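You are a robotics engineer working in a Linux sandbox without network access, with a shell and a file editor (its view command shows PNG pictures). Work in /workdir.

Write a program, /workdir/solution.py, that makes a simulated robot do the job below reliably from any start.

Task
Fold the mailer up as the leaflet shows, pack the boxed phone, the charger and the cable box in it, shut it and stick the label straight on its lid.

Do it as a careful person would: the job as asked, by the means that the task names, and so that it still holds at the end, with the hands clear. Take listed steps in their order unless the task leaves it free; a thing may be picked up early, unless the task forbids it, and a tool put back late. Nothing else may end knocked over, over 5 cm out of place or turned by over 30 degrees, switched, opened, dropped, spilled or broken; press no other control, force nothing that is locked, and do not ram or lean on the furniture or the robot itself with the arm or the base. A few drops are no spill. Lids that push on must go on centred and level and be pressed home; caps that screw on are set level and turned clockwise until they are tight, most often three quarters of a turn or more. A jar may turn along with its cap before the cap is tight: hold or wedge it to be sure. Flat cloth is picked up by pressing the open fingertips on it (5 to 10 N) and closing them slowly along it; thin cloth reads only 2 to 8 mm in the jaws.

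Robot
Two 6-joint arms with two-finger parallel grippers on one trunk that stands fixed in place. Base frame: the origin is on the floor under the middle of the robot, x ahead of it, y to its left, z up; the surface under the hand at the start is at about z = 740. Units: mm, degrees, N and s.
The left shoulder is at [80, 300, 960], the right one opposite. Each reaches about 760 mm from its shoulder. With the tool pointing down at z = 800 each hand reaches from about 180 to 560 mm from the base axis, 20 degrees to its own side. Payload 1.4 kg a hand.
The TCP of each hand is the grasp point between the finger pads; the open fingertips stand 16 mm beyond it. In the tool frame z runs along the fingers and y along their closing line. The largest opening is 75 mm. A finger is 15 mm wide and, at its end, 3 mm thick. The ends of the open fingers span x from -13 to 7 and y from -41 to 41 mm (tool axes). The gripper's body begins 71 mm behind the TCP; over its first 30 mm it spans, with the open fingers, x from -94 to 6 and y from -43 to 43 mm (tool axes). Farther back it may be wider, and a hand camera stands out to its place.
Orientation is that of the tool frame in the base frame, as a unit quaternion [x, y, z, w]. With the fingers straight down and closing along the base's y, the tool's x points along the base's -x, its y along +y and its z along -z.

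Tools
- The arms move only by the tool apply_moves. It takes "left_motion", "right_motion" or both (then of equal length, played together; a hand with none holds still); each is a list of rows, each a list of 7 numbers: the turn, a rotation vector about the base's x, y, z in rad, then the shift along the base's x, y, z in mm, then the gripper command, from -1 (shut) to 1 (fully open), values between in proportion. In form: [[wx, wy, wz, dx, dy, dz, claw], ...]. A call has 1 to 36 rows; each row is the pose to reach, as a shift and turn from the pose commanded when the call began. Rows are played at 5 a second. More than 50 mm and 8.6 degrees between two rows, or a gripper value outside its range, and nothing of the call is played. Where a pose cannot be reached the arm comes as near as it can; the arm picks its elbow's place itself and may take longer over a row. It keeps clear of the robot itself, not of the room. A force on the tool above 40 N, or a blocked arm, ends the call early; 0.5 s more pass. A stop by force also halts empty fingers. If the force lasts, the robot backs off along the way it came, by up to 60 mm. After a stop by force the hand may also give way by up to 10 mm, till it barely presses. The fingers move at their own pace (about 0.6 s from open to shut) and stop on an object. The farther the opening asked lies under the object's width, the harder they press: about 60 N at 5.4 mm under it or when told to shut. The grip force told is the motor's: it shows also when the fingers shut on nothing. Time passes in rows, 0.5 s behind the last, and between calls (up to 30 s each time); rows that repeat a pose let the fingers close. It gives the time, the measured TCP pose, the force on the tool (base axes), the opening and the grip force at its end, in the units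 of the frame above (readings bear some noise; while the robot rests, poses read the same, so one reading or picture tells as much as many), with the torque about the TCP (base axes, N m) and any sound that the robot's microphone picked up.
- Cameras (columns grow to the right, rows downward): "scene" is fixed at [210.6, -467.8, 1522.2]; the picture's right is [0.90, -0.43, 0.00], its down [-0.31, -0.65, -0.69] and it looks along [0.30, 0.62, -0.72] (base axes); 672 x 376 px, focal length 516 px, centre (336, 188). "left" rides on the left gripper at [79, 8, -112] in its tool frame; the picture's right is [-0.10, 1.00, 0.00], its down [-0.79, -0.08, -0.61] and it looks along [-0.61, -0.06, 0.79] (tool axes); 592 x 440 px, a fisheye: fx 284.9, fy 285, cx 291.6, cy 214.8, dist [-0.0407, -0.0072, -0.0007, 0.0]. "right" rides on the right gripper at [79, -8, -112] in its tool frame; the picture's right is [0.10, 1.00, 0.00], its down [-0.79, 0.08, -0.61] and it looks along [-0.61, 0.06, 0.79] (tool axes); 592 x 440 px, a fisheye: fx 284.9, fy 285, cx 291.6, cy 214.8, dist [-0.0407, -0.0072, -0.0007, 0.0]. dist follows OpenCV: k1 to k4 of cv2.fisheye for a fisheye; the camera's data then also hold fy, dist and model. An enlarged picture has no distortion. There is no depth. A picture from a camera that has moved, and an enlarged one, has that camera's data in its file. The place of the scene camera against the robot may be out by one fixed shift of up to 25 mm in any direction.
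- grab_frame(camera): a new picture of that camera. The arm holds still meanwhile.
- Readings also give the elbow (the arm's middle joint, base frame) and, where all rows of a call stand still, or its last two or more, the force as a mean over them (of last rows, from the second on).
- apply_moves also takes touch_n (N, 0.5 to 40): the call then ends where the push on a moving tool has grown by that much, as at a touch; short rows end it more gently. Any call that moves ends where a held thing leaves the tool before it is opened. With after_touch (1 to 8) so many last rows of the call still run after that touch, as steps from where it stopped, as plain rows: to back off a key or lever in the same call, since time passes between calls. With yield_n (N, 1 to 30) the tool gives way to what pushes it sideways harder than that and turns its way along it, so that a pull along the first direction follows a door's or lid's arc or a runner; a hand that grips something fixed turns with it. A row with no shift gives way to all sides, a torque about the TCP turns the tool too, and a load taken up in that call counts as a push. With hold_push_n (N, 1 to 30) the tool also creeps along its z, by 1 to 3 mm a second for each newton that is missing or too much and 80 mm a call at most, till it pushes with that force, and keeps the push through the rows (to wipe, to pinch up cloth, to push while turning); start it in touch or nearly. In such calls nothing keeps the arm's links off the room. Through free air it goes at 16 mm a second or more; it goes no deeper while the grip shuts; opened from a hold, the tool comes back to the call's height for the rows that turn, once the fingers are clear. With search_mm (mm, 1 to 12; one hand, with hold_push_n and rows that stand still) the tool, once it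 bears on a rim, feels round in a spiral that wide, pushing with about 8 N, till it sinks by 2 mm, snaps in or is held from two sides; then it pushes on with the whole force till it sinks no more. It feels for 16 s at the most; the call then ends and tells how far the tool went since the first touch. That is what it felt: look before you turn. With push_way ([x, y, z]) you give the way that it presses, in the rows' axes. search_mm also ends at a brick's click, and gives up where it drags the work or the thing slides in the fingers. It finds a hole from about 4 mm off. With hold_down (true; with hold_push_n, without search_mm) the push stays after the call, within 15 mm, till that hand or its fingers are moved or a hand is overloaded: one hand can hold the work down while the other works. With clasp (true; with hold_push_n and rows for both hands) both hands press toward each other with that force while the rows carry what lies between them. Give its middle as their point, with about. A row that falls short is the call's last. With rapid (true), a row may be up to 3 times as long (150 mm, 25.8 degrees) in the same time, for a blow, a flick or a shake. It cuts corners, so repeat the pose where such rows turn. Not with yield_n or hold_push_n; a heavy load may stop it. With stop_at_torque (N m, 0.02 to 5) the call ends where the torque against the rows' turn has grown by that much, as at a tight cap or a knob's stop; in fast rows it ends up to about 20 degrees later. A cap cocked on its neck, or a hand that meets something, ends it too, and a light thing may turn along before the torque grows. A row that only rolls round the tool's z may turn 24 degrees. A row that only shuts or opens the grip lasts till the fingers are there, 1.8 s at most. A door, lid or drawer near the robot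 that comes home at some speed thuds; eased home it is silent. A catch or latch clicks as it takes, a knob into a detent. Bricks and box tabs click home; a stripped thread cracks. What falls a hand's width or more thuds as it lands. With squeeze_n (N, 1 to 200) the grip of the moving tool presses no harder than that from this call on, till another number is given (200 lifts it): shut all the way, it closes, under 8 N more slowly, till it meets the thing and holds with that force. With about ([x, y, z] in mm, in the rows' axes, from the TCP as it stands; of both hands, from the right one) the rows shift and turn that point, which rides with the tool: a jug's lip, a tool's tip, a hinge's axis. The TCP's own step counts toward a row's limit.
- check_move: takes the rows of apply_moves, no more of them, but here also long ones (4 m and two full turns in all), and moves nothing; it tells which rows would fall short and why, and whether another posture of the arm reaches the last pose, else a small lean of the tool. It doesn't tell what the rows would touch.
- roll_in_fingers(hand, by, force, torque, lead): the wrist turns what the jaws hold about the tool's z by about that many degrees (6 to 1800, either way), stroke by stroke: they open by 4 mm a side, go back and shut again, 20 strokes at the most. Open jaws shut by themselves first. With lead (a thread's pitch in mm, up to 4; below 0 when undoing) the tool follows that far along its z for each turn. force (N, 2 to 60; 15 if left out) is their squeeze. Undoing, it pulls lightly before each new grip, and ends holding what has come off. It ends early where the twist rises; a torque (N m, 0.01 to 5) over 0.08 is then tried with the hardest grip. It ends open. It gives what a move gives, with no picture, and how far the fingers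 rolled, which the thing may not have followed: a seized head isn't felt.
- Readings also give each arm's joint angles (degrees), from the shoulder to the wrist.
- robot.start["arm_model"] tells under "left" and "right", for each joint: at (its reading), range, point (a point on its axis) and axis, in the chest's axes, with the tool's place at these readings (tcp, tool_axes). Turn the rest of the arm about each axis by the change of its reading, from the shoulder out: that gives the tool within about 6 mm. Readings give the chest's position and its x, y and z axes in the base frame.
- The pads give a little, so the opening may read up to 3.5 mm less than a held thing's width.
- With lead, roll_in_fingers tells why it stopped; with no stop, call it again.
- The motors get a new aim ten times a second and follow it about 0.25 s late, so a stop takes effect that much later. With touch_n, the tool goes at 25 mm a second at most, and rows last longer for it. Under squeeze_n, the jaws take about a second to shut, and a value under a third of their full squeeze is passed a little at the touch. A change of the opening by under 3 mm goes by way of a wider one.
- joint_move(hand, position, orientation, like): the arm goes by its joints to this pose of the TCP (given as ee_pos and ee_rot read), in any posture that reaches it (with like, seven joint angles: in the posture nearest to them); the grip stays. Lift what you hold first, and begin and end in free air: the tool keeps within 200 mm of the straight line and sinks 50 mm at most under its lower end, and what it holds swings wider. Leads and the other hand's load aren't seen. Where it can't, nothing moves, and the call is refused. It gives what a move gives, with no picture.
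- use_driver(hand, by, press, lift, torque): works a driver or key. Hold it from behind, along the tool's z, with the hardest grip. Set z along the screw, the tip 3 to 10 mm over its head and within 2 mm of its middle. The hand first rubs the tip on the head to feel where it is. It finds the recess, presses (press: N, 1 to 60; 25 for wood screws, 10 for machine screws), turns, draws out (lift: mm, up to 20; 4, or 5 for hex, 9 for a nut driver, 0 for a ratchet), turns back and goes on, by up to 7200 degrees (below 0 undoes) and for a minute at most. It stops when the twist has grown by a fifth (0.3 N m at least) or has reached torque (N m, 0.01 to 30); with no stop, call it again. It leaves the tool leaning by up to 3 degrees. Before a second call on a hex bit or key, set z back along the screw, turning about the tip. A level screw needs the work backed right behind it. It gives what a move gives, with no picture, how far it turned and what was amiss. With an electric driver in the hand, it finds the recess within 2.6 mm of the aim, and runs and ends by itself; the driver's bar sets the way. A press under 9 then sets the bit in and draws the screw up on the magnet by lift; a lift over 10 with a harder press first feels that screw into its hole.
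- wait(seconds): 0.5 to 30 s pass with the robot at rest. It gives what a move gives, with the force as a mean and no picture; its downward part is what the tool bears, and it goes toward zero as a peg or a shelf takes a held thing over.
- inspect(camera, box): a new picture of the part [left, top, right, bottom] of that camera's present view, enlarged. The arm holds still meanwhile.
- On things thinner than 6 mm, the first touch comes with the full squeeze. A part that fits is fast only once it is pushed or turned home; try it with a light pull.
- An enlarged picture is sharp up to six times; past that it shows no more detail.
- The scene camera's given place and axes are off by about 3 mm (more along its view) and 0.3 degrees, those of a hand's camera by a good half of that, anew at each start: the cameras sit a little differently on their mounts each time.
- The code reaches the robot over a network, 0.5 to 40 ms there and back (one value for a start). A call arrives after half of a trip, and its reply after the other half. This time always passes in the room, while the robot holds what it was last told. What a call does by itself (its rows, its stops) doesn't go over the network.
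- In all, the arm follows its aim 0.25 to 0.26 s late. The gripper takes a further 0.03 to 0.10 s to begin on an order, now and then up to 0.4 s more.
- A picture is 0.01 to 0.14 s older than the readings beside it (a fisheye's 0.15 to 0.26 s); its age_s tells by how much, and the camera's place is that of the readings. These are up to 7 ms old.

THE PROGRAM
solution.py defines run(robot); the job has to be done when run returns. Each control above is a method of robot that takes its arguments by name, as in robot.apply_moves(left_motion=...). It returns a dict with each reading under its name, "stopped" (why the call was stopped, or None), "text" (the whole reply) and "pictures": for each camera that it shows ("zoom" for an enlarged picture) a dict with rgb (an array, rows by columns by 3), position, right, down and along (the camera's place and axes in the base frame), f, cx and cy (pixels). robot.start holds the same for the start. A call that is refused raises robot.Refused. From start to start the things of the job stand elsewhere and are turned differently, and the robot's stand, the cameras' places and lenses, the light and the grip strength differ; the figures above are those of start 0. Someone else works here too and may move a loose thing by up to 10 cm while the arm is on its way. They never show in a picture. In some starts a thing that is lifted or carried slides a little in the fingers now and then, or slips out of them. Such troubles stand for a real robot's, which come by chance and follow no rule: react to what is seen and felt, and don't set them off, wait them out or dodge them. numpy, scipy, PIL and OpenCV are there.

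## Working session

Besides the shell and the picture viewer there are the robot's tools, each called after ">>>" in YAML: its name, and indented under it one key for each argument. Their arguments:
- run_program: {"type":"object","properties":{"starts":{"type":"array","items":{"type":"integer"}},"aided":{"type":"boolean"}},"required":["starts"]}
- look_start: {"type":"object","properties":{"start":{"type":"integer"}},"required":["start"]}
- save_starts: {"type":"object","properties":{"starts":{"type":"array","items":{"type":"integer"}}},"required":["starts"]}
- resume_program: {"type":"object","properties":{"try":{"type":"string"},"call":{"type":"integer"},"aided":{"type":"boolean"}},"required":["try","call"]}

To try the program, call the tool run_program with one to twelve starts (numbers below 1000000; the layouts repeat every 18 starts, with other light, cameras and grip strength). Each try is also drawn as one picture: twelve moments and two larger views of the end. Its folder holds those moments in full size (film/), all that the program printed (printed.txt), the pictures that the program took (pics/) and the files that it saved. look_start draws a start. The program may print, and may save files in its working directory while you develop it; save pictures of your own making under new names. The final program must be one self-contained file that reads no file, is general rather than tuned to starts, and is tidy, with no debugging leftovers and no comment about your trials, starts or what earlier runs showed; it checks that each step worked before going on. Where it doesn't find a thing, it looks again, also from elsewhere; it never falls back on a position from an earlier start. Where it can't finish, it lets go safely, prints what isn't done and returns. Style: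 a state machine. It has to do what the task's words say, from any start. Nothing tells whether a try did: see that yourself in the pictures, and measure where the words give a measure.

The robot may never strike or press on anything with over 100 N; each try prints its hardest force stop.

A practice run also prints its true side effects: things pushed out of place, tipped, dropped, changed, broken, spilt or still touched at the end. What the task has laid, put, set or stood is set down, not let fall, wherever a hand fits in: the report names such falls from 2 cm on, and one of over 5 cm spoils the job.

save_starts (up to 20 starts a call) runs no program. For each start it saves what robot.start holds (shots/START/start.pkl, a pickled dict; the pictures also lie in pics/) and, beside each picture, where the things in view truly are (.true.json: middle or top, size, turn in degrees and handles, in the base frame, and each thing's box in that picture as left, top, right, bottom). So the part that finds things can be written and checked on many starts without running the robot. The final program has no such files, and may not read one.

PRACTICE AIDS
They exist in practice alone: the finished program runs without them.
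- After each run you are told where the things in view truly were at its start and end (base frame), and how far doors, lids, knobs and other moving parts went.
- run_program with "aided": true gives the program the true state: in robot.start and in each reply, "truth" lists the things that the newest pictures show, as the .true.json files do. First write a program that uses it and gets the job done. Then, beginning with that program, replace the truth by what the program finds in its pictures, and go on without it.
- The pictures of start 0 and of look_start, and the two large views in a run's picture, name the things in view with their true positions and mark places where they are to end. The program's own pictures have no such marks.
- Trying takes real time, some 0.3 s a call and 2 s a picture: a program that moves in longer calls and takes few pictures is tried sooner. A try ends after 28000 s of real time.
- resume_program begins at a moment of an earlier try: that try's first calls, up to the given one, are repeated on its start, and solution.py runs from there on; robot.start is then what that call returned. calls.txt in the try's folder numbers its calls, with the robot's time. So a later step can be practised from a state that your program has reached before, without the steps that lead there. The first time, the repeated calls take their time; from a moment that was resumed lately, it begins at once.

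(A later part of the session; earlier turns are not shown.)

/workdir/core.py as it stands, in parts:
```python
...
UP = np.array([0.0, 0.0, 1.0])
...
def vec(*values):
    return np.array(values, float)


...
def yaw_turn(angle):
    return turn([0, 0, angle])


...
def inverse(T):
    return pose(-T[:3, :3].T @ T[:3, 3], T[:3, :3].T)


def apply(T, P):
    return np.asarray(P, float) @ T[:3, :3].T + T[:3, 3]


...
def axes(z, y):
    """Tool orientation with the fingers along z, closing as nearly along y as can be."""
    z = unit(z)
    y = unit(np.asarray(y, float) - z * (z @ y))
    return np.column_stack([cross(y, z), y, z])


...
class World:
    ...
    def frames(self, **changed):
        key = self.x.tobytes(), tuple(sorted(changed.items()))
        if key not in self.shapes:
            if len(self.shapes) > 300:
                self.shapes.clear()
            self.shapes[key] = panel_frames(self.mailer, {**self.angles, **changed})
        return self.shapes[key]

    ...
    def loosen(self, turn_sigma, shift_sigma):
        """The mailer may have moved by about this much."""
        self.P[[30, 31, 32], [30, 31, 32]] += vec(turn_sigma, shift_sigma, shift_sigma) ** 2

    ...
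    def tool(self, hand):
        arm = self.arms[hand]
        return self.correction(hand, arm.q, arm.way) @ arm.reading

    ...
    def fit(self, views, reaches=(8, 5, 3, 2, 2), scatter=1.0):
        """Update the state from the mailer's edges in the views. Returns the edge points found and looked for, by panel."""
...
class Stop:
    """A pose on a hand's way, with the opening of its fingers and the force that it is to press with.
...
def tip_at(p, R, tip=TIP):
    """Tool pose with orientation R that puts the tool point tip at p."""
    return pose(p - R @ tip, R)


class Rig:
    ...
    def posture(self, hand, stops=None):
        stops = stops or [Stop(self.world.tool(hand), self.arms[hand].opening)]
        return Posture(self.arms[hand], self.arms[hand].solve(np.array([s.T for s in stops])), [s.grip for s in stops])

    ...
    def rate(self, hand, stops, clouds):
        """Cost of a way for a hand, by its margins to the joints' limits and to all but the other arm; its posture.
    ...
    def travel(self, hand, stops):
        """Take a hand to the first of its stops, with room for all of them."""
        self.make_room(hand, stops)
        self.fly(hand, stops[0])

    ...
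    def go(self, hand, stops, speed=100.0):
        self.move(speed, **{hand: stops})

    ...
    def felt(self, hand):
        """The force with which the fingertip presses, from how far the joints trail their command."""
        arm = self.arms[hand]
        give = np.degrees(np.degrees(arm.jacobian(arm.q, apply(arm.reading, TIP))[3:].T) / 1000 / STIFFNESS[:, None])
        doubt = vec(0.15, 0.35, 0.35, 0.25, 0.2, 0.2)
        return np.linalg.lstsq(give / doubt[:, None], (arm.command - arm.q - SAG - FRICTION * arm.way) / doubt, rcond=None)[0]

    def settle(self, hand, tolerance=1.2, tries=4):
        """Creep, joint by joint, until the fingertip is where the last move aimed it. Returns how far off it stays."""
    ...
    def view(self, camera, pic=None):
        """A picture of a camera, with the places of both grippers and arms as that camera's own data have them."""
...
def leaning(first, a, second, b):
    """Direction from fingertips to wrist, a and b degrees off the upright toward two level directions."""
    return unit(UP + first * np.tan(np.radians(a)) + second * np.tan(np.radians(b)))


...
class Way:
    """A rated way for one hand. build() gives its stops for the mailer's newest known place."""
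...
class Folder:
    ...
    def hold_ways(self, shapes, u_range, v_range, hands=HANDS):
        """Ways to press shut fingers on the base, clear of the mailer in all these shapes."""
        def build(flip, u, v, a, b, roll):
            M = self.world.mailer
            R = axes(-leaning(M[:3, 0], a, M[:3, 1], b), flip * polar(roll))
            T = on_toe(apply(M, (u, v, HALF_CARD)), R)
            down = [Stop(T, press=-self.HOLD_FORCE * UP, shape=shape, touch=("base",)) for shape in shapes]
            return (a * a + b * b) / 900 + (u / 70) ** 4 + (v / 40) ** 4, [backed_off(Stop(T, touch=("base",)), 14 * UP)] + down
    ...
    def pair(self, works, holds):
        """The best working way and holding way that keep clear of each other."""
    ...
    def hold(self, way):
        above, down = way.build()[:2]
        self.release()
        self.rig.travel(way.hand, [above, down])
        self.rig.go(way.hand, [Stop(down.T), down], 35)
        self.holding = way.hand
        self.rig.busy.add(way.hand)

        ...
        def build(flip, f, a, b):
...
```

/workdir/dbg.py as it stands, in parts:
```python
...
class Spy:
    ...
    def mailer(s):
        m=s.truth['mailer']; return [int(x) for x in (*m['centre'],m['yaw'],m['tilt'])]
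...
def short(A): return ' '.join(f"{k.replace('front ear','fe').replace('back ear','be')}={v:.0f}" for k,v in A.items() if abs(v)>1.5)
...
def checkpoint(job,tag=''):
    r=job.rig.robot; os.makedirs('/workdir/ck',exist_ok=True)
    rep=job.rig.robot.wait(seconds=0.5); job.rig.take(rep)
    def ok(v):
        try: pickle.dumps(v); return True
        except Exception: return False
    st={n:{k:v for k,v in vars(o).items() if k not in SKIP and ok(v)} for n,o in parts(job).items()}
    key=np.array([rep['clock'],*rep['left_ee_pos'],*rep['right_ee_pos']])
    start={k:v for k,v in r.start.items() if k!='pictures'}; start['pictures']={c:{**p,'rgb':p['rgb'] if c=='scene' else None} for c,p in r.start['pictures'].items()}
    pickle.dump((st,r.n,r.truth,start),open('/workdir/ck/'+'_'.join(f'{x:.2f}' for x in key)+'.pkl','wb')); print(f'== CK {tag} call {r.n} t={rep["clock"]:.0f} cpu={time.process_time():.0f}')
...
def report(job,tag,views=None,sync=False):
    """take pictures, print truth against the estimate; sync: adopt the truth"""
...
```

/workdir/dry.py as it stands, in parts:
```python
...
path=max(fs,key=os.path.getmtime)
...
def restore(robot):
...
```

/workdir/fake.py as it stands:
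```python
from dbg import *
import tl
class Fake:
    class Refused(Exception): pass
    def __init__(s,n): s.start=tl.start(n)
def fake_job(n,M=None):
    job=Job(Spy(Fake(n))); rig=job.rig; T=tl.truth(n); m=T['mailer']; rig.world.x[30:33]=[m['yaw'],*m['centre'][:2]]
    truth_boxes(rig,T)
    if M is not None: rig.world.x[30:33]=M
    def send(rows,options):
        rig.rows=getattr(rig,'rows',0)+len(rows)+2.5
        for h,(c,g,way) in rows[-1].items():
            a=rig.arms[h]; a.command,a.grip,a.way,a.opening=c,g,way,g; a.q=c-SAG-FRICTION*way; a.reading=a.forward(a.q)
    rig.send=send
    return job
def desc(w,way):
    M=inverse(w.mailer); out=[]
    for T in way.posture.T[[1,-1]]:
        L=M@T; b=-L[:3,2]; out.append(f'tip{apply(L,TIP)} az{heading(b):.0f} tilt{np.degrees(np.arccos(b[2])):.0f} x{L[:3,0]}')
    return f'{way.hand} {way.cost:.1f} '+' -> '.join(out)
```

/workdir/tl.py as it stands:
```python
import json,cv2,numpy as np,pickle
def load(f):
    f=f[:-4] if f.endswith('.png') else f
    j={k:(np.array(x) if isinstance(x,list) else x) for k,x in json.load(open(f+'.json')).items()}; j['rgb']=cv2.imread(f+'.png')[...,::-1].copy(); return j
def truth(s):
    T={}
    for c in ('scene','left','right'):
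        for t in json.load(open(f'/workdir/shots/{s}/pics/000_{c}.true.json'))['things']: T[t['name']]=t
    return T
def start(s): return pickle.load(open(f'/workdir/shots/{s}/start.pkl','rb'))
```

>>> resume_program:
  try: "025_start10"
  call: 10
  aided: true

```text
start 10: the program ran to its end; ended at 37 s after 20 calls; force stops 0; side effects: wm box is still touched; picture: runs/030_start10/film.png
truly, at the start (base frame, mm): mailer middle [359.0, -2.0, 741.0], turned -91.0 degrees; boxed phone middle [293.0, 288.0, 750.0], turned -84.0 degrees; mailer inside top [363.0, -2.0, 743.0], turned -91.0 degrees; charger middle [450.0, 286.0, 753.0], turned 91.0 degrees; cable box middle [505.0, 185.0, 749.0], turned 11.0 degrees; label middle [465.0, -295.0, 815.0], turned -103.0 degrees; mailer right outer wall middle [357.0, -128.0, 741.0], turned to -0.0 degrees (shut 90.0, open 0.0); mailer left inner wall middle [363.0, 190.0, 741.0], turned to 0.0 degrees (shut 90.0, open 0.0); mailer right front ear middle [272.0, -118.0, 741.0], turned to -0.0 degrees (shut 90.0, open 0.0); mailer right wall top middle [357.0, -160.0, 741.0], turned to 0.0 degrees (shut 90.0, open 0.0); mailer left wall top middle [362.0, 157.0, 741.0], turned to 0.0 degrees (shut 90.0, open 0.0); mailer front wall middle [273.0, 0.0, 741.0], turned to 0.0 degrees (shut 90.0, open 0.0); mailer right inner wall middle [356.0, -193.0, 741.0], turned to 0.0 degrees (shut 90.0, open 0.0); mailer left outer wall middle [362.0, 124.0, 741.0], turned to -0.0 degrees (shut 90.0, open 0.0); mailer left front ear middle [276.0, 118.0, 741.0], turned to -0.0 degrees (shut 90.0, open 0.0); mailer right back ear middle [443.0, -121.0, 741.0], turned to 0.0 degrees (shut 90.0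, open 0.0)
truly, at the end (base frame, mm): mailer middle [359.0, -2.0, 741.0], turned -91.0 degrees; boxed phone middle [293.0, 288.0, 750.0], turned -84.0 degrees; mailer inside top [363.0, -2.0, 743.0], turned -91.0 degrees; charger middle [450.0, 286.0, 753.0], turned 91.0 degrees; cable box middle [505.0, 185.0, 749.0], turned 11.0 degrees; label middle [465.0, -295.0, 815.0], turned -103.0 degrees; mailer back wall middle [447.0, -3.0, 741.0], turned to 0.0 degrees (shut 90.0, open 0.0); mailer left inner wall middle [363.0, 189.0, 742.0], turned to 0.1 degrees (shut 90.0, open 0.0); mailer front wall middle [273.0, 0.0, 741.0], turned to 0.0 degrees (shut 90.0, open 0.0); mailer right outer wall middle [357.0, -128.0, 741.0], turned to 0.0 degrees (shut 90.0, open 0.0); mailer left wall top middle [362.0, 157.0, 742.0], turned to -0.1 degrees (shut 90.0, open 0.0); mailer right back ear middle [443.0, -121.0, 741.0], turned to 0.0 degrees (shut 90.0, open 0.0); mailer left outer wall middle [362.0, 124.0, 742.0], turned to 0.0 degrees (shut 90.0, open 0.0); mailer right front ear middle [272.0, -118.0, 742.0], turned to 0.0 degrees (shut 90.0, open 0.0); mailer right wall top middle [357.0, -160.0, 742.0], turned to -0.0 degrees (shut 90.0, open 0.0); mailer left back ear middle [447.0, 115.0, 742.0], turned to 0.0 degrees (shut 90.0, open 0.0)
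truly, parts that move: mailer right outer wall turns from 90 (shut) to 0 (open) degrees: -0 at the start, -0 to -0 on the way, 0 at the end; mailer left inner wall turns from 90 (shut) to 0 (open) degrees: 0 at the start, 0 to 4.1 on the way, 0.1 at the end; mailer right front ear turns from 90 (shut) to 0 (open) degrees: -0 at the start, -0 to -0 on the way, 0 at the end; mailer right wall top turns from 90 (shut) to 0 (open) degrees: 0 at the start, 0 to 0 on the way, -0 at the end; mailer left wall top turns from 90 (shut) to 0 (open) degrees: 0 at the start, -0.1 to 4.4 on the way, -0.1 at the end; mailer front wall turns from 90 (shut) to 0 (open) degrees: 0 at the start, 0 to 0 on the way, 0 at the end; mailer right inner wall turns from 90 (shut) to 0 (open) degrees: 0 at the start, 0 to 0 on the way, 0 at the end; mailer left outer wall turns from 90 (shut) to 0 (open) degrees: -0 at the start, -0 to 3.2 on the way, 0 at the end
0.05031098554301792 right 0.1 tip[11.3  2.2  1.9] az83 tilt7 x[-0.7 -0.7  0.1] -> tip[11.3  2.2  1.9] az83 tilt7 x[-0.7 -0.7  0.1]
a #16 true:  [359, -2, 741, -91, 0] L[-227.8   -0.5   16.5] R[12.6  1.5 -0.3]
down  tip [-225.2    3.8    0.2] F [ 0.6  0.4 -5.3] 359 -2 741 -91 0
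pushed  tip [-220.3    4.3    0.1] F [ 5.1  0.4 -6.3] 359 -2 741 -91 0
0  tip [-220.1    4.6    0.3] F [ 5.1  0.5 -2.4] 359 -2 741 -91 0
2  tip [-219.6    7.1    5.7] F [ 4.7  0.  -0.9] 359 -2 741 -91 0
5 o=3 t=4 i=4 tip [-218.5    7.    15.7] F [ 4.8  0.2 -1.2] 359 -2 741 -91 0
8  tip [-194.5    6.    29.2] F [0.2 0.5 0.7] 359 -2 741 -91 0
12  tip [-190.4    8.1   41.1] F [-0.1  0.  -0. ] 359 -2 741 -91 0
16  tip [-186.3    7.1   52.6] F [ 0.2  0.1 -0.3] 359 -2 741 -91 0
20  tip [-180.6    7.5   63. ] F [0.2 0.1 0.3] 359 -2 741 -91 0
25  tip [-171.7    9.    76.2] F [ 0.4  0.1 -0.4] 359 -2 741 -91 0
away  tip [-234.7    3.1   68.7] F [-0.2  0.1  0.4] 359 -2 741 -91 0
b #29 true:  [359, -2, 741, -91, 0] L[-234.7    3.1   68.7] R[12.6  1.5 -0.2]
== CK side call 30 t=37 cpu=1
```

```bash
cd /workdir
cat > solution.py <<'E'
import sys; sys.path.insert(0,'/workdir')
from dbg import *
from fake import desc
def run(robot):
    job,resumed=restore(robot); rig=job.rig; w=rig.world; f=job.folder; robot=rig.robot
    h='left'; A=rig.arms[h]; f.HOLD_FORCE=18; G=60
    H=f.hold_ways([{}],(0,30),(10,30),('right',))
    def st(t): print(t,short({k:robot.fresh.get('mailer '+n,{}).get('now',0) for k,n in (('o','left outer wall'),('t','left wall top'),('i','left inner wall'),('fe','left front ear'),('f','front wall'))}),'tip',apply(inverse(w.mailer)@w.tool(h),pt),'F',rig.felt(h)@w.mailer[:3,:3],*robot.mailer())
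    M=w.mailer; out=M[:3,:3]@vec(0,-1,0)
    R=axes(-leaning(out,12,-M[:3,0],3),out); R=R if R[:,0]@M[:3,0]<0 else R@yaw_turn(180)
    pt=vec(1,np.sign(R[:,1]@out)*G/2,16)
    def S(v,z,fo=0,fz=0): return Stop(tip_at(apply(w.mailer,(-45,-116.3-v,z-1)),R,pt),G,press=-fo*out-fz*UP)
    wk=Way(h,lambda:[S(0,0,8),S(-15,40,8)],rig.posture(h,[S(0,0),S(-15,40)]),0)
    c,_,b=f.pair([wk],H); print(c,desc(w,b)); f.hold(b)
    rig.travel(h,[S(8,18)]); w.loosen(1,3); w.fit([rig.view(h)]); report(job,'a')
    rig.go(h,[S(5,5)],60); rig.settle(h,1.5,3)
    rig.go(h,[S(5,-1),S(5,-1,0,4)],30); st('down')
    rig.go(h,[S(0,-1,6,4)],30); st('pushed'); report(job,'p',[h])
    for a in (5,10,15,20,30,40):
        rig.go(h,[S(59*(np.cos(np.radians(a))-1),59*np.sin(np.radians(a))-1,6)],40); st(a)
    rig.go(h,[Stop(rig.goal[h].T,G),S(15,50)],60); st('away')
    report(job,'b',sync=True)
    out=M[:3,:3]@vec(-1,0,0)
    R=axes(-leaning(out,15,-M[:3,1],3),out); R=R if R[:,0]@M[:3,1]<0 else R@yaw_turn(180)
    pt=vec(1,np.sign(R[:,1]@out)*G/2,16)
    def S(u,z,fo=0,fz=0,v=0): return Stop(tip_at(apply(w.mailer,(-u,v,z-1)),R,pt),G,press=-fo*out-fz*UP)
    rig.travel(h,[S(227,18)]); w.loosen(1,3); w.fit([rig.view(h)]); report(job,'a')
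    rig.go(h,[S(224,5)],60); rig.settle(h,1.5,3)
    rig.go(h,[S(224,-1),S(224,-1,0,4)],30); st('down')
    rig.go(h,[S(219,-1,4,4)],30); st('pushed')
    def edge(a): return apply(w.frames(outerL=a,topL=a,innerL=a)['innerL'],(-218.8,0,0))
    for a in (2,5,8,12,16,20):
        e=apply(inverse(w.mailer),edge(a))
        rig.go(h,[S(-e[0],e[2]-1,3)],40); st(a)
    rig.go(h,[Stop(rig.goal[h].T,G),S(235,70)],60); st('away')
    report(job,'b',sync=True)
    checkpoint(job,'side')
E
python dry.py 025_start10 10 2>&1 | cut -c1-150 | grep -v " tip " | head -30
```

```text
Traceback (most recent call last):
  File "/workdir/dry.py", line 27, in <module>
    import runpy; runpy.run_path('solution.py')['run'](None); print('dry ok',time.process_time())
                  ~~~~~~~~~~~~~~~~~~~~~~~~~~~~~~~~~~~~^^^^^^
  File "solution.py", line 14, in run
    c,_,b=f.pair([wk],H); print(c,desc(w,b)); f.hold(b)
                                  ~~~~^^^^^
  File "/workdir/fake.py", line 18, in desc
    for T in way.posture.T[[1,-1]]:
             ^^^^^^^^^^^
AttributeError: 'NoneType' object has no attribute 'posture'
```

```bash
cd /workdir && sed -i 's/H=f.hold_ways(\[{}\],(0,30),(10,30),/H=f.hold_ways([{}],(20,50),(20,45),/; s/G=60/G=44/' solution.py && python dry.py 025_start10 10 2>&1 | cut -c1-150 | grep -v " tip " | head -30
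```

```text
2.4620510732830283 right 0.7 tip[44.3 22.1  2.1] az7 tilt19 x[ 0. -1.  0.] -> tip[44.3 22.1  2.1] az7 tilt19 x[ 0. -1.  0.]
a
p
b
a
b
dry ok 1.208751211
```

>>> resume_program:
  try: "025_start10"
  call: 10
  aided: true

```text
start 10: the program ran to its end; ended at 52 s after 34 calls; force stops 0; side effects: wm box is still touched; picture: runs/031_start10/film.png
truly, at the start (base frame, mm): mailer middle [359.0, -2.0, 741.0], turned -91.0 degrees; boxed phone middle [293.0, 288.0, 750.0], turned -84.0 degrees; mailer inside top [363.0, -2.0, 743.0], turned -91.0 degrees; charger middle [450.0, 286.0, 753.0], turned 91.0 degrees; cable box middle [505.0, 185.0, 749.0], turned 11.0 degrees; label middle [465.0, -295.0, 815.0], turned -103.0 degrees; mailer right outer wall middle [357.0, -128.0, 741.0], turned to -0.0 degrees (shut 90.0, open 0.0); mailer left inner wall middle [363.0, 190.0, 741.0], turned to 0.0 degrees (shut 90.0, open 0.0); mailer right front ear middle [272.0, -118.0, 741.0], turned to -0.0 degrees (shut 90.0, open 0.0); mailer right wall top middle [357.0, -160.0, 741.0], turned to 0.0 degrees (shut 90.0, open 0.0); mailer left wall top middle [362.0, 157.0, 741.0], turned to 0.0 degrees (shut 90.0, open 0.0); mailer front wall middle [273.0, 0.0, 741.0], turned to 0.0 degrees (shut 90.0, open 0.0); mailer right inner wall middle [356.0, -193.0, 741.0], turned to 0.0 degrees (shut 90.0, open 0.0); mailer left outer wall middle [362.0, 124.0, 741.0], turned to -0.0 degrees (shut 90.0, open 0.0); mailer left front ear middle [276.0, 118.0, 741.0], turned to -0.0 degrees (shut 90.0, open 0.0); mailer right back ear middle [443.0, -121.0, 741.0], turned to 0.0 degrees (shut 90.0, open 0.0)
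truly, at the end (base frame, mm): mailer middle [361.0, -1.0, 741.0], turned -92.0 degrees; boxed phone middle [293.0, 288.0, 750.0], turned -84.0 degrees; mailer inside top [365.0, -1.0, 743.0], turned -92.0 degrees; charger middle [450.0, 286.0, 753.0], turned 91.0 degrees; cable box middle [505.0, 185.0, 749.0], turned 11.0 degrees; label middle [465.0, -295.0, 815.0], turned -103.0 degrees; mailer right outer wall middle [357.0, -127.0, 742.0], turned to 0.0 degrees (shut 90.0, open 0.0); mailer back wall middle [448.0, -4.0, 741.0], turned to 0.0 degrees (shut 90.0, open 0.0); mailer right back ear middle [443.0, -122.0, 742.0], turned to 0.0 degrees (shut 90.0, open 0.0); mailer left inner wall middle [366.0, 190.0, 742.0], turned to 0.9 degrees (shut 90.0, open 0.0); mailer left wall top middle [365.0, 158.0, 742.0], turned to 0.7 degrees (shut 90.0, open 0.0); mailer right wall top middle [356.0, -160.0, 742.0], turned to -0.0 degrees (shut 90.0, open 0.0); mailer front wall middle [274.0, 1.0, 742.0], turned to 0.7 degrees (shut 90.0, open 0.0); mailer left outer wall middle [364.0, 125.0, 742.0], turned to 0.0 degrees (shut 90.0, open 0.0); mailer right front ear middle [272.0, -117.0, 742.0], turned to 0.0 degrees (shut 90.0, open 0.0); mailer right inner wall middle [355.0, -192.0, 742.0], turned to -0.0 degrees (shut 90.0, open 0.0)
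truly, parts that move: mailer right outer wall turns from 90 (shut) to 0 (open) degrees: -0 at the start, -0 to -0 on the way, 0 at the end; mailer left inner wall turns from 90 (shut) to 0 (open) degrees: 0 at the start, 0 to 0.9 on the way, 0.9 at the end; mailer right front ear turns from 90 (shut) to 0 (open) degrees: -0 at the start, -0 to -0 on the way, 0 at the end; mailer right wall top turns from 90 (shut) to 0 (open) degrees: 0 at the start, 0 to 0 on the way, -0 at the end; mailer left wall top turns from 90 (shut) to 0 (open) degrees: 0 at the start, 0 to 0.9 on the way, 0.7 at the end; mailer front wall turns from 90 (shut) to 0 (open) degrees: 0 at the start, 0 to 1.8 on the way, 0.7 at the end; mailer right inner wall turns from 90 (shut) to 0 (open) degrees: 0 at the start, 0 to 0 on the way, -0 at the end; mailer left outer wall turns from 90 (shut) to 0 (open) degrees: -0 at the start, -0 to 2.1 on the way, 0 at the end
2.4620510732830283 right 0.7 tip[44.3 22.1  2.1] az7 tilt19 x[ 0. -1.  0.] -> tip[44.3 22.1  2.1] az7 tilt19 x[ 0. -1.  0.]
a #15 true:  [359, -2, 741, -91, 0] L[ -42.7 -103.8   19.8] R[47.5 19.8 -1.9]
down  tip [ -43.2 -120.4    0.1] F [-0.2  0.4 -5. ] 359 -2 741 -91 0
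pushed  tip [ -41.3 -114.7    0.3] F [-0.5  6.3 -4.6] 360 -2 741 -91 0
p #21 true:  [360, -2, 741, -91, 0] L[-41.8 -93.2   4.9] R[47.5 20.  -1.9]
5 f=2 tip [ -41.6 -114.     2.4] F [-0.4  5.5  1.5] 360 -1 741 -91 0
10  tip [-35.8 -90.7  15.7] F [0.1 2.1 1.6] 360 -1 741 -92 0
15  tip [-32.  -83.4  21. ] F [-0.4  0.7  1.7] 360 -1 741 -92 0
20  tip [-31.2 -81.6  26.6] F [-0.6  0.6  1.4] 360 -1 741 -92 0
30  tip [-31.3 -76.8  36.7] F [-0.4  0.8  0.9] 360 -1 741 -92 0
40  tip [-32.7 -70.2  45.6] F [-0.3  0.6  1. ] 360 -1 741 -92 0
away  tip [ -46.9 -131.3   48.6] F [ 0.3 -0.2  0.7] 360 -1 741 -92 0
b #29 true:  [360, -1, 741, -92, 0] L[ -47.4 -109.8   53.1] R[47.3 20.3 -2. ]
a #32 true:  [360, -1, 741, -92, 0] L[-206.     1.6   24.4] R[47.2 19.8 -2. ]
down  tip [-224.3   -0.2   -0.1] F [ 0.3 -0.2 -5.1] 361 -1 741 -92 0
pushed  tip [-222.8   -0.3    0. ] F [ 5.2 -0.2 -7.6] 361 -1 741 -92 0
2 o=2 tip [-218.1    0.7    6.4] F [ 3.   0.2 -0.8] 360 -1 741 -92 0
5  tip [-203.1    2.    21.4] F [ 0.3  0.3 -0.1] 360 -1 741 -92 0
8  tip [-199.     2.4   34.1] F [ 0.2  0.3 -0.7] 360 -1 741 -92 0
12  tip [-191.6    2.9   50. ] F [ 0.1  0.1 -0.8] 360 -1 741 -92 0
16  tip [-183.3    2.4   63.5] F [ 0.4  0.  -0.8] 360 -1 741 -92 0
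20  tip [-172.4    2.5   74.6] F [ 0.4  0.1 -0.7] 361 -1 741 -92 0
away  tip [-234.8   -2.3   68.3] F [-0.1  0.3  0.9] 361 -1 741 -92 0
b #43 true:  [361, -1, 741, -92, 0] L[-213.5   -2.2   73.9] R[47.1 19.8 -2. ]
== CK side call 44 t=52 cpu=1
```

```bash
cd /workdir && ls runs/031_start10 runs/031_start10/pics runs/031_start10/film; python - <<'E'
import cv2,glob
f=sorted(glob.glob('/workdir/runs/031_start10/pics/*left*.png'))
print(f)
ims=[cv2.resize(cv2.imread(x)[150:350,170:420],None,fx=3,fy=3,interpolation=cv2.INTER_CUBIC) for x in f[-3:-1]]
cv2.imwrite('/workdir/v/a.png',cv2.hconcat(ims))
E
```

```text
runs/031_start10:
calls.txt
film
film.png
look_015.pkl
look_021.pkl
look_029.pkl
look_032.pkl
look_043.pkl
pics
printed.txt
solution.py

runs/031_start10/film:
00_9s.png
01_15s.png
02_15s.png
03_20s.png
04_26s.png
05_31s.png
06_31s.png
07_38s.png
08_44s.png
09_51s.png
10_51s.png
11_52s.png

runs/031_start10/pics:
018_left.json
018_left.png
019_zoom.json
019_zoom.png
026_left.json
026_left.png
036_zoom.json
036_zoom.png
039_left.json
039_left.png
040_zoom.json
040_zoom.png
053_zoom.json
053_zoom.png
['/workdir/runs/031_start10/pics/018_left.png', '/workdir/runs/031_start10/pics/026_left.png', '/workdir/runs/031_start10/pics/039_left.png']
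```

View /workdir/v/a.png

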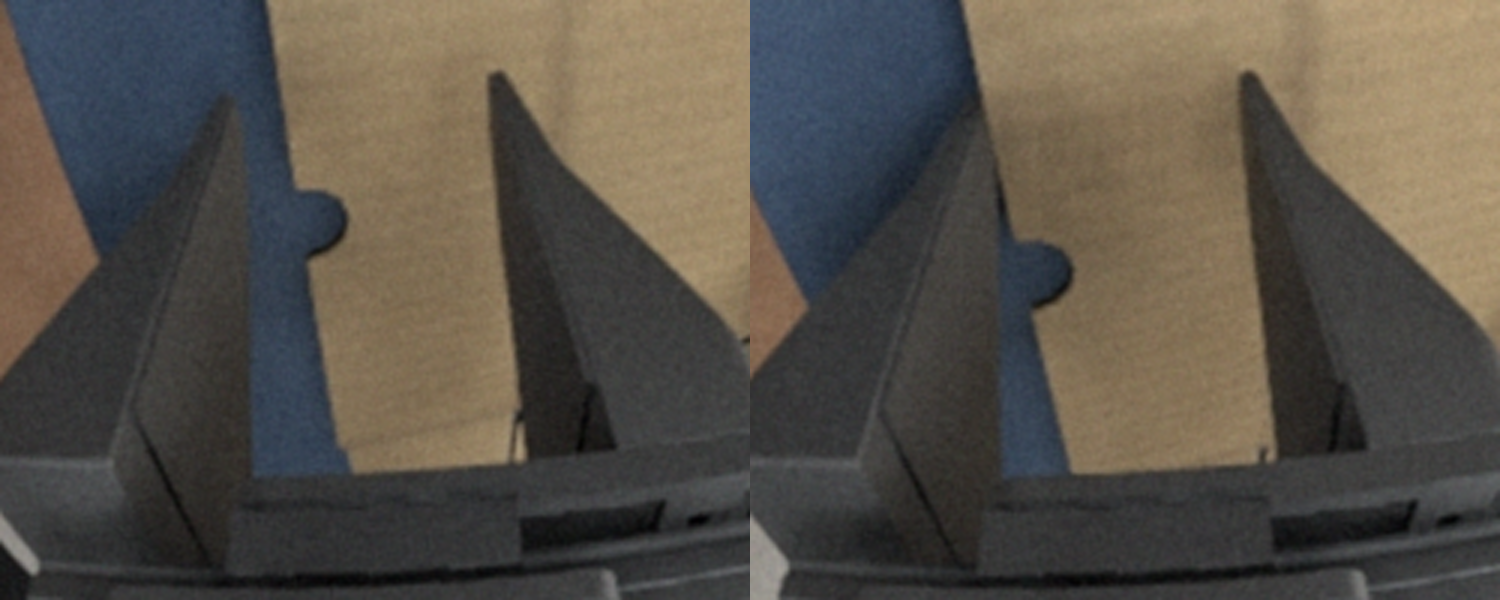

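```bash
cd /workdir && cat > solution.py <<'E'
import sys; sys.path.insert(0,'/workdir')
from dbg import *
from fake import desc
def run(robot):
    job,resumed=restore(robot); rig=job.rig; w=rig.world; f=job.folder; robot=rig.robot
    h='left'; A=rig.arms[h]; f.HOLD_FORCE=24; G=24
    H=f.hold_ways([{}],(-35,-15),(25,48),('right',))
    def st(t): print(t,robot.fresh.get('mailer front wall',{}).get('now',0),apply(inverse(w.mailer)@w.tool(h),pt)[1:],(rig.felt(h)@w.mailer[:3,:3])[1:],*robot.mailer()[::3])
    M=w.mailer; out=M[:3,:3]@vec(0,-1,0)
    def S(v,z,fo=0,fz=0): return Stop(tip_at(apply(w.mailer,(-40,-116.3-v,z-1)),R,pt),G,press=-fo*out-fz*UP)
    for k,(G,a,F) in enumerate(((40,7,9),(0,5,9))):
        R=axes(-leaning(out,a,-M[:3,0],2),out); R=R if R[:,0]@M[:3,0]<0 else R@yaw_turn(180)
        pt=vec(1,np.sign(R[:,1]@out)*(G/2 or -1.8),16)
        if k==0:
            wk=Way(h,lambda:[S(0,0,9),S(-5,25,9)],rig.posture(h,[S(0,0),S(-5,25)]),0)
            c,_,b=f.pair([wk],H); print(c,desc(w,b)); f.hold(b)
        rig.travel(h,[S(8,18)]); w.loosen(1,3); w.fit([rig.view(h)]); report(job,'a')
        rig.go(h,[S(5,5)],60); rig.settle(h,1.5,3)
        rig.go(h,[S(5,-1),S(5,-1,0,4)],30); st('down')
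        rig.go(h,[S(0,-1,F,4)],30); st('pushed')
        for z in (-1,1,3,5,7,9,11,13,16,19,22,26,30):
            rig.go(h,[S(np.sqrt(59**2-z*z)-59,z,F)],40); st(z)
            if rig.felt(h)@out>-3: break
        rig.go(h,[Stop(rig.goal[h].T,G),S(15,50)],60); st('away')
        if robot.fresh['mailer front wall']['now']>3: break
    checkpoint(job,'side')
E
python dry.py 025_start10 10 2>&1 | cut -c1-150 | grep -v " 359 -91" | head -30
```

```text
Traceback (most recent call last):
  File "/workdir/dry.py", line 27, in <module>
    import runpy; runpy.run_path('solution.py')['run'](None); print('dry ok',time.process_time())
                  ~~~~~~~~~~~~~~~~~~~~~~~~~~~~~~~~~~~~^^^^^^
  File "solution.py", line 16, in run
    c,_,b=f.pair([wk],H); print(c,desc(w,b)); f.hold(b)
                                  ~~~~^^^^^
  File "/workdir/fake.py", line 18, in desc
    for T in way.posture.T[[1,-1]]:
             ^^^^^^^^^^^
AttributeError: 'NoneType' object has no attribute 'posture'
```

```bash
cd /workdir && cat > t1.py <<'E'
from fake import *
job=fake_job(10); rig=job.rig; w=rig.world; f=job.folder; f.HOLD_FORCE=24; h='left'
M=w.mailer; out=M[:3,:3]@vec(0,-1,0)
for ur in ((-30,-15),(-5,10),(10,30)):
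  H=f.hold_ways([{}],ur,(25,48),('right',))
  for G in (40,0):
   for u in (-20,-40):
    for b in (2,20):
     for fl in (0,180):
        R=axes(-leaning(out,7,-M[:3,0],b),out); R=R if R[:,0]@M[:3,0]<0 else R@yaw_turn(180); R=R@yaw_turn(fl)
        pt=vec(1,np.sign(R[:,1]@out)*(G/2 or -1.8),16)
        def S(v,z,fo=0,fz=0): return Stop(tip_at(apply(w.mailer,(u,-116.3-v,z-1)),R,pt),G,press=-fo*out-fz*UP)
        wk=Way(h,lambda:[S(0,0,9),S(-5,25,9)],rig.posture(h,[S(0,0),S(-5,25)]),0)
        c,_,bb=f.pair([wk],H)
        if bb: print(ur,G,u,b,fl,round(c,1),round(rig.rate(h,wk.build(),{})[0],1),desc(w,bb)[:50])
E
python t1.py
```

```text
(-30, -15) 40 -20 20 180 3.8 449.4 right 0.7 tip[-17.8  22.4   2.4] az-8 tilt23 x[-0.
(-30, -15) 40 -40 2 180 3.0 456.4 right 0.7 tip[-22.4  23.3   3. ] az38 tilt19 x[-0.
(-30, -15) 40 -40 20 0 7.1 3.1 right 0.7 tip[-22.4  23.3   3. ] az38 tilt19 x[-0.
(-30, -15) 40 -40 20 180 1.0 440.2 right 0.7 tip[-22.4  23.3   3. ] az38 tilt19 x[-0.
(-30, -15) 0 -20 2 0 0.8 3.2 right 0.6 tip[-34.5  25.9   3.2] az41 tilt18 x[-0.
(-30, -15) 0 -20 2 180 0.5 475.2 right 0.5 tip[-28.2  29.    2.4] az49 tilt9 x[-0.9
(-30, -15) 0 -20 20 0 0.5 3.2 right 0.5 tip[-28.2  29.    2.4] az49 tilt9 x[-0.9
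(-30, -15) 0 -20 20 180 0.7 459.6 right 0.7 tip[-28.8  30.5   2.2] az68 tilt10 x[-0.
(-30, -15) 0 -40 2 0 0.7 3.2 right 0.6 tip[-34.5  25.9   3.2] az41 tilt18 x[-0.
(-30, -15) 0 -40 2 180 0.7 467.0 right 0.7 tip[-21.7  31.8   2. ] az-5 tilt17 x[ 0.
(-30, -15) 0 -40 20 0 0.6 3.2 right 0.6 tip[-34.5  25.9   3.2] az41 tilt18 x[-0.
(-30, -15) 0 -40 20 180 0.7 449.8 right 0.7 tip[-21.7  31.8   2. ] az-5 tilt17 x[ 0.
(-5, 10) 40 -40 2 180 3.9 456.4 right 0.8 tip[-0.6 38.3  2. ] az-32 tilt9 x[-0.  -
(-5, 10) 40 -40 20 180 1.7 440.2 right 0.8 tip[ 2.8 35.4  3.3] az-52 tilt20 x[ 0.  
(-5, 10) 0 -20 2 0 2.1 3.2 right 0.8 tip[ 0.  26.9  3.4] az29 tilt21 x[-0.8 -
(-5, 10) 0 -20 2 180 0.6 475.2 right 0.3 tip[-5.3 28.1  2.2] az19 tilt11 x[ 0.8 -
(-5, 10) 0 -20 20 0 3.7 3.2 right 0.8 tip[ 0.  26.9  3.4] az29 tilt21 x[-0.8 -
(-5, 10) 0 -20 20 180 0.6 459.6 right 0.3 tip[-5.3 28.1  2.2] az19 tilt11 x[ 0.8 -
(-5, 10) 0 -40 2 0 2.0 3.2 right 0.8 tip[ 0.  26.9  3.4] az29 tilt21 x[-0.8 -
(-5, 10) 0 -40 2 180 0.3 467.0 right 0.3 tip[-5.3 28.1  2.2] az19 tilt11 x[ 0.8 -
(-5, 10) 0 -40 20 0 2.2 3.2 right 0.3 tip[-5.3 28.1  2.2] az19 tilt11 x[ 0.8 -
(-5, 10) 0 -40 20 180 0.3 449.8 right 0.3 tip[-5.3 28.1  2.2] az19 tilt11 x[ 0.8 -
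(10, 30) 40 -20 2 0 2.4 3.1 right 0.7 tip[13.8 29.6  3. ] az73 tilt17 x[-0.9 -
(10, 30) 40 -20 2 180 0.8 464.3 right 0.5 tip[16.3 26.4  2. ] az14 tilt17 x[ 0.3 -
(10, 30) 40 -20 20 0 1.0 3.1 right 1.0 tip[ 4.7 29.3  2.9] az72 tilt19 x[-1.  -
(10, 30) 40 -20 20 180 0.5 449.4 right 0.5 tip[16.3 26.4  2. ] az14 tilt17 x[ 0.3 -
(10, 30) 40 -40 2 0 1.4 3.1 right 1.0 tip[ 4.7 29.3  2.9] az72 tilt19 x[-1.  -
(10, 30) 40 -40 2 180 0.5 456.4 right 0.5 tip[12.1 28.9  2. ] az12 tilt15 x[ 0.3 -
(10, 30) 40 -40 20 0 0.5 3.1 right 0.5 tip[12.1 28.9  2. ] az12 tilt15 x[ 0.3 -
(10, 30) 40 -40 20 180 0.3 440.2 right 0.3 tip[17.5 27.3  1.8] az11 tilt9 x[ 0.5 -0
(10, 30) 0 -20 2 0 0.7 3.2 right 0.7 tip[13.8 29.6  3. ] az73 tilt17 x[-0.9 -
(10, 30) 0 -20 2 180 0.3 475.2 right 0.3 tip[17.5 27.3  1.8] az11 tilt9 x[ 0.5 -0
(10, 30) 0 -20 20 0 0.4 3.2 right 0.3 tip[17.5 27.3  1.8] az11 tilt9 x[ 0.5 -0
(10, 30) 0 -20 20 180 0.3 459.6 right 0.3 tip[17.5 27.3  1.8] az11 tilt9 x[ 0.5 -0
(10, 30) 0 -40 2 0 0.7 3.2 right 0.7 tip[13.8 29.6  3. ] az73 tilt17 x[-0.9 -
(10, 30) 0 -40 2 180 0.3 467.0 right 0.3 tip[17.5 27.3  1.8] az11 tilt9 x[ 0.5 -0
(10, 30) 0 -40 20 0 0.3 3.2 right 0.3 tip[17.5 27.3  1.8] az11 tilt9 x[ 0.5 -0
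(10, 30) 0 -40 20 180 0.3 449.8 right 0.3 tip[17.5 27.3  1.8] az11 tilt9 x[ 0.5 -0
```

```bash
cd /workdir && sed -i 's/(-35,-15),(25,48)/(-30,-15),(25,48)/; s/leaning(out,a,-M\[:3,0\],2)/leaning(out,a,-M[:3,0],8)/; s/G=24/G=24/; s/((40,7,9),(0,5,9))/((22,12,9),(0,5,9))/' solution.py && python dry.py 025_start10 10 2>&1 | cut -c1-150 | grep -v " 359 -91" | head -30
```

```text
1.8158013308583305 right 0.8 tip[-34.3  24.8   3.6] az44 tilt21 x[-0.9 -0.4  0.3] -> tip[-34.3  24.8   3.6] az44 tilt21 x[-0.9 -0.4  0.3]
a
   dry: arms 13.47465953947706
a
   dry: arms 11.89527390101398
   dry: arms 8.695758032140674
   dry: arms 14.458333082709188
dry ok 1.397390736
```

>>> resume_program:
  try: "025_start10"
  call: 10
  aided: true

```text
start 10: the program ran to its end; ended at 62 s after 41 calls; force stops 0; side effects: wm box is still touched; picture: runs/032_start10/film.png
truly, at the start (base frame, mm): mailer middle [359.0, -2.0, 741.0], turned -91.0 degrees; boxed phone middle [293.0, 288.0, 750.0], turned -84.0 degrees; mailer inside top [363.0, -2.0, 743.0], turned -91.0 degrees; charger middle [450.0, 286.0, 753.0], turned 91.0 degrees; cable box middle [505.0, 185.0, 749.0], turned 11.0 degrees; label middle [465.0, -295.0, 815.0], turned -103.0 degrees; mailer right outer wall middle [357.0, -128.0, 741.0], turned to -0.0 degrees (shut 90.0, open 0.0); mailer left inner wall middle [363.0, 190.0, 741.0], turned to 0.0 degrees (shut 90.0, open 0.0); mailer right front ear middle [272.0, -118.0, 741.0], turned to -0.0 degrees (shut 90.0, open 0.0); mailer right wall top middle [357.0, -160.0, 741.0], turned to 0.0 degrees (shut 90.0, open 0.0); mailer left wall top middle [362.0, 157.0, 741.0], turned to 0.0 degrees (shut 90.0, open 0.0); mailer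 front wall middle [273.0, 0.0, 741.0], turned to 0.0 degrees (shut 90.0, open 0.0); mailer right inner wall middle [356.0, -193.0, 741.0], turned to 0.0 degrees (shut 90.0, open 0.0); mailer left outer wall middle [362.0, 124.0, 741.0], turned to -0.0 degrees (shut 90.0, open 0.0); mailer left front ear middle [276.0, 118.0, 741.0], turned to -0.0 degrees (shut 90.0, open 0.0); mailer right back ear middle [443.0, -121.0, 741.0], turned to 0.0 degrees (shut 90.0, open 0.0)
truly, at the end (base frame, mm): mailer middle [360.0, -1.0, 741.0], turned -91.0 degrees; mailer inside top [364.0, -1.0, 743.0], turned -91.0 degrees; charger middle [450.0, 286.0, 753.0], turned 91.0 degrees; cable box middle [505.0, 185.0, 749.0], turned 11.0 degrees; label middle [465.0, -295.0, 815.0], turned -103.0 degrees; mailer back wall middle [447.0, -3.0, 741.0], turned to 0.0 degrees (shut 90.0, open 0.0); mailer front wall middle [274.0, 1.0, 742.0], turned to 0.5 degrees (shut 90.0, open 0.0); mailer left back ear middle [449.0, 115.0, 742.0], turned to 0.0 degrees (shut 90.0, open 0.0); mailer left outer wall middle [363.0, 125.0, 741.0], turned to 0.0 degrees (shut 90.0, open 0.0); mailer left front ear middle [277.0, 119.0, 742.0], turned to 0.0 degrees (shut 90.0, open 0.0); mailer left wall top middle [364.0, 158.0, 742.0], turned to -0.0 degrees (shut 90.0, open 0.0); mailer lid middle [533.0, -5.0, 742.0], turned to -0.0 degrees (shut 90.0, open 0.0); mailer right back ear middle [443.0, -121.0, 742.0], turned to 0.0 degrees (shut 90.0, open 0.0); mailer right outer wall middle [358.0, -127.0, 742.0], turned to 0.0 degrees (shut 90.0, open 0.0); mailer left lid wing middle [536.0, 102.0, 742.0], turned to 0.0 degrees (shut 90.0, open 0.0); mailer left inner wall middle [364.0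, 190.0, 742.0], turned to -0.0 degrees (shut 90.0, open 0.0)
truly, parts that move: mailer right outer wall turns from 90 (shut) to 0 (open) degrees: -0 at the start, -0 to -0 on the way, 0 at the end; mailer left inner wall turns from 90 (shut) to 0 (open) degrees: 0 at the start, 0 to 0 on the way, -0 at the end; mailer right front ear turns from 90 (shut) to 0 (open) degrees: -0 at the start, -0 to -0 on the way, -0 at the end; mailer right wall top turns from 90 (shut) to 0 (open) degrees: 0 at the start, 0 to 0 on the way, 0 at the end; mailer left wall top turns from 90 (shut) to 0 (open) degrees: 0 at the start, 0 to 0 on the way, -0 at the end; mailer front wall turns from 90 (shut) to 0 (open) degrees: 0 at the start, 0 to 15.5 on the way, 0.5 at the end; mailer right inner wall turns from 90 (shut) to 0 (open) degrees: 0 at the start, 0 to 0 on the way, 0 at the end; mailer left outer wall turns from 90 (shut) to 0 (open) degrees: -0 at the start, -0 to -0 on the way, 0 at the end
1.8158013308583305 right 0.8 tip[-34.3  24.8   3.6] az44 tilt21 x[-0.9 -0.4  0.3] -> tip[-34.3  24.8   3.6] az44 tilt21 x[-0.9 -0.4  0.3]
a #16 true:  [359, -1, 741, -91, 0] L[ -39.9 -113.2   17.5] R[-31.5  22.3  -1.6]
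down -0.0 [-121.8    0.6] [ 0.7 -6.6] 359 -91
pushed -0.0 [-113.     1.2] [ 9.2 -6. ] 359 -91
-1 -0.0 [-112.8    1.5] [ 9.2 -2.1] 359 -91
1 0.0 [-112.8    1.5] [ 8.7 -0.5] 360 -91
3 1.0 [-112.8    2.1] [8.4 0.7] 360 -91
5 2.1 [-112.6    3.8] [8.3 1.2] 360 -91
7 3.6 [-112.4    5.1] [8.2 1.4] 360 -91
9 5.1 [-112.3    6.7] [8.2 1.4] 360 -91
11 7.5 [-111.9    9. ] [8.1 1.6] 360 -91
13 8.5 [-111.4   10.2] [8.  2.1] 360 -91
16 -0.0 [-65.8  36. ] [1.4 1.9] 360 -91
away -0.0 [-130.4   50.4] [ 0.1 -0.7] 360 -91
a #33 true:  [360, -1, 741, -91, 0] L[ -41.5 -124.4   16.8] R[-31.3  23.2  -1.7]
down -0.0 [-120.7    0.9] [ 0.1 -5.5] 360 -91
pushed -0.0 [-113.     1.1] [ 8.8 -7. ] 360 -91
-1 -0.0 [-112.8    1.4] [ 8.9 -2.8] 360 -91
1 0.0 [-112.8    1.3] [ 8.6 -0.7] 360 -91
3 0.7 [-112.7    2.2] [8.4 0.3] 360 -91
5 2.0 [-112.5    3.4] [8.3 0.5] 360 -91
7 3.3 [-112.5    4.6] [8.2 1.2] 360 -91
9 5.1 [-112.2    6.4] [8.1 1.1] 360 -91
11 6.4 [-111.8    7.8] [8. 2.] 360 -91
13 8.1 [-111.6    9.8] [7.9 2. ] 360 -91
16 10.1 [-111.2   11.7] [7.8 2.7] 360 -91
19 12.6 [-110.3   14.1] [7.8 3. ] 360 -91
22 15.5 [-109.7   17. ] [7.8 2.8] 360 -91
26 0.5 [-58.2  45.5] [1.4 0.3] 360 -91
away 0.5 [-131.2   49.3] [-0.  -0.7] 360 -91
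== CK side call 51 t=62 cpu=2
```

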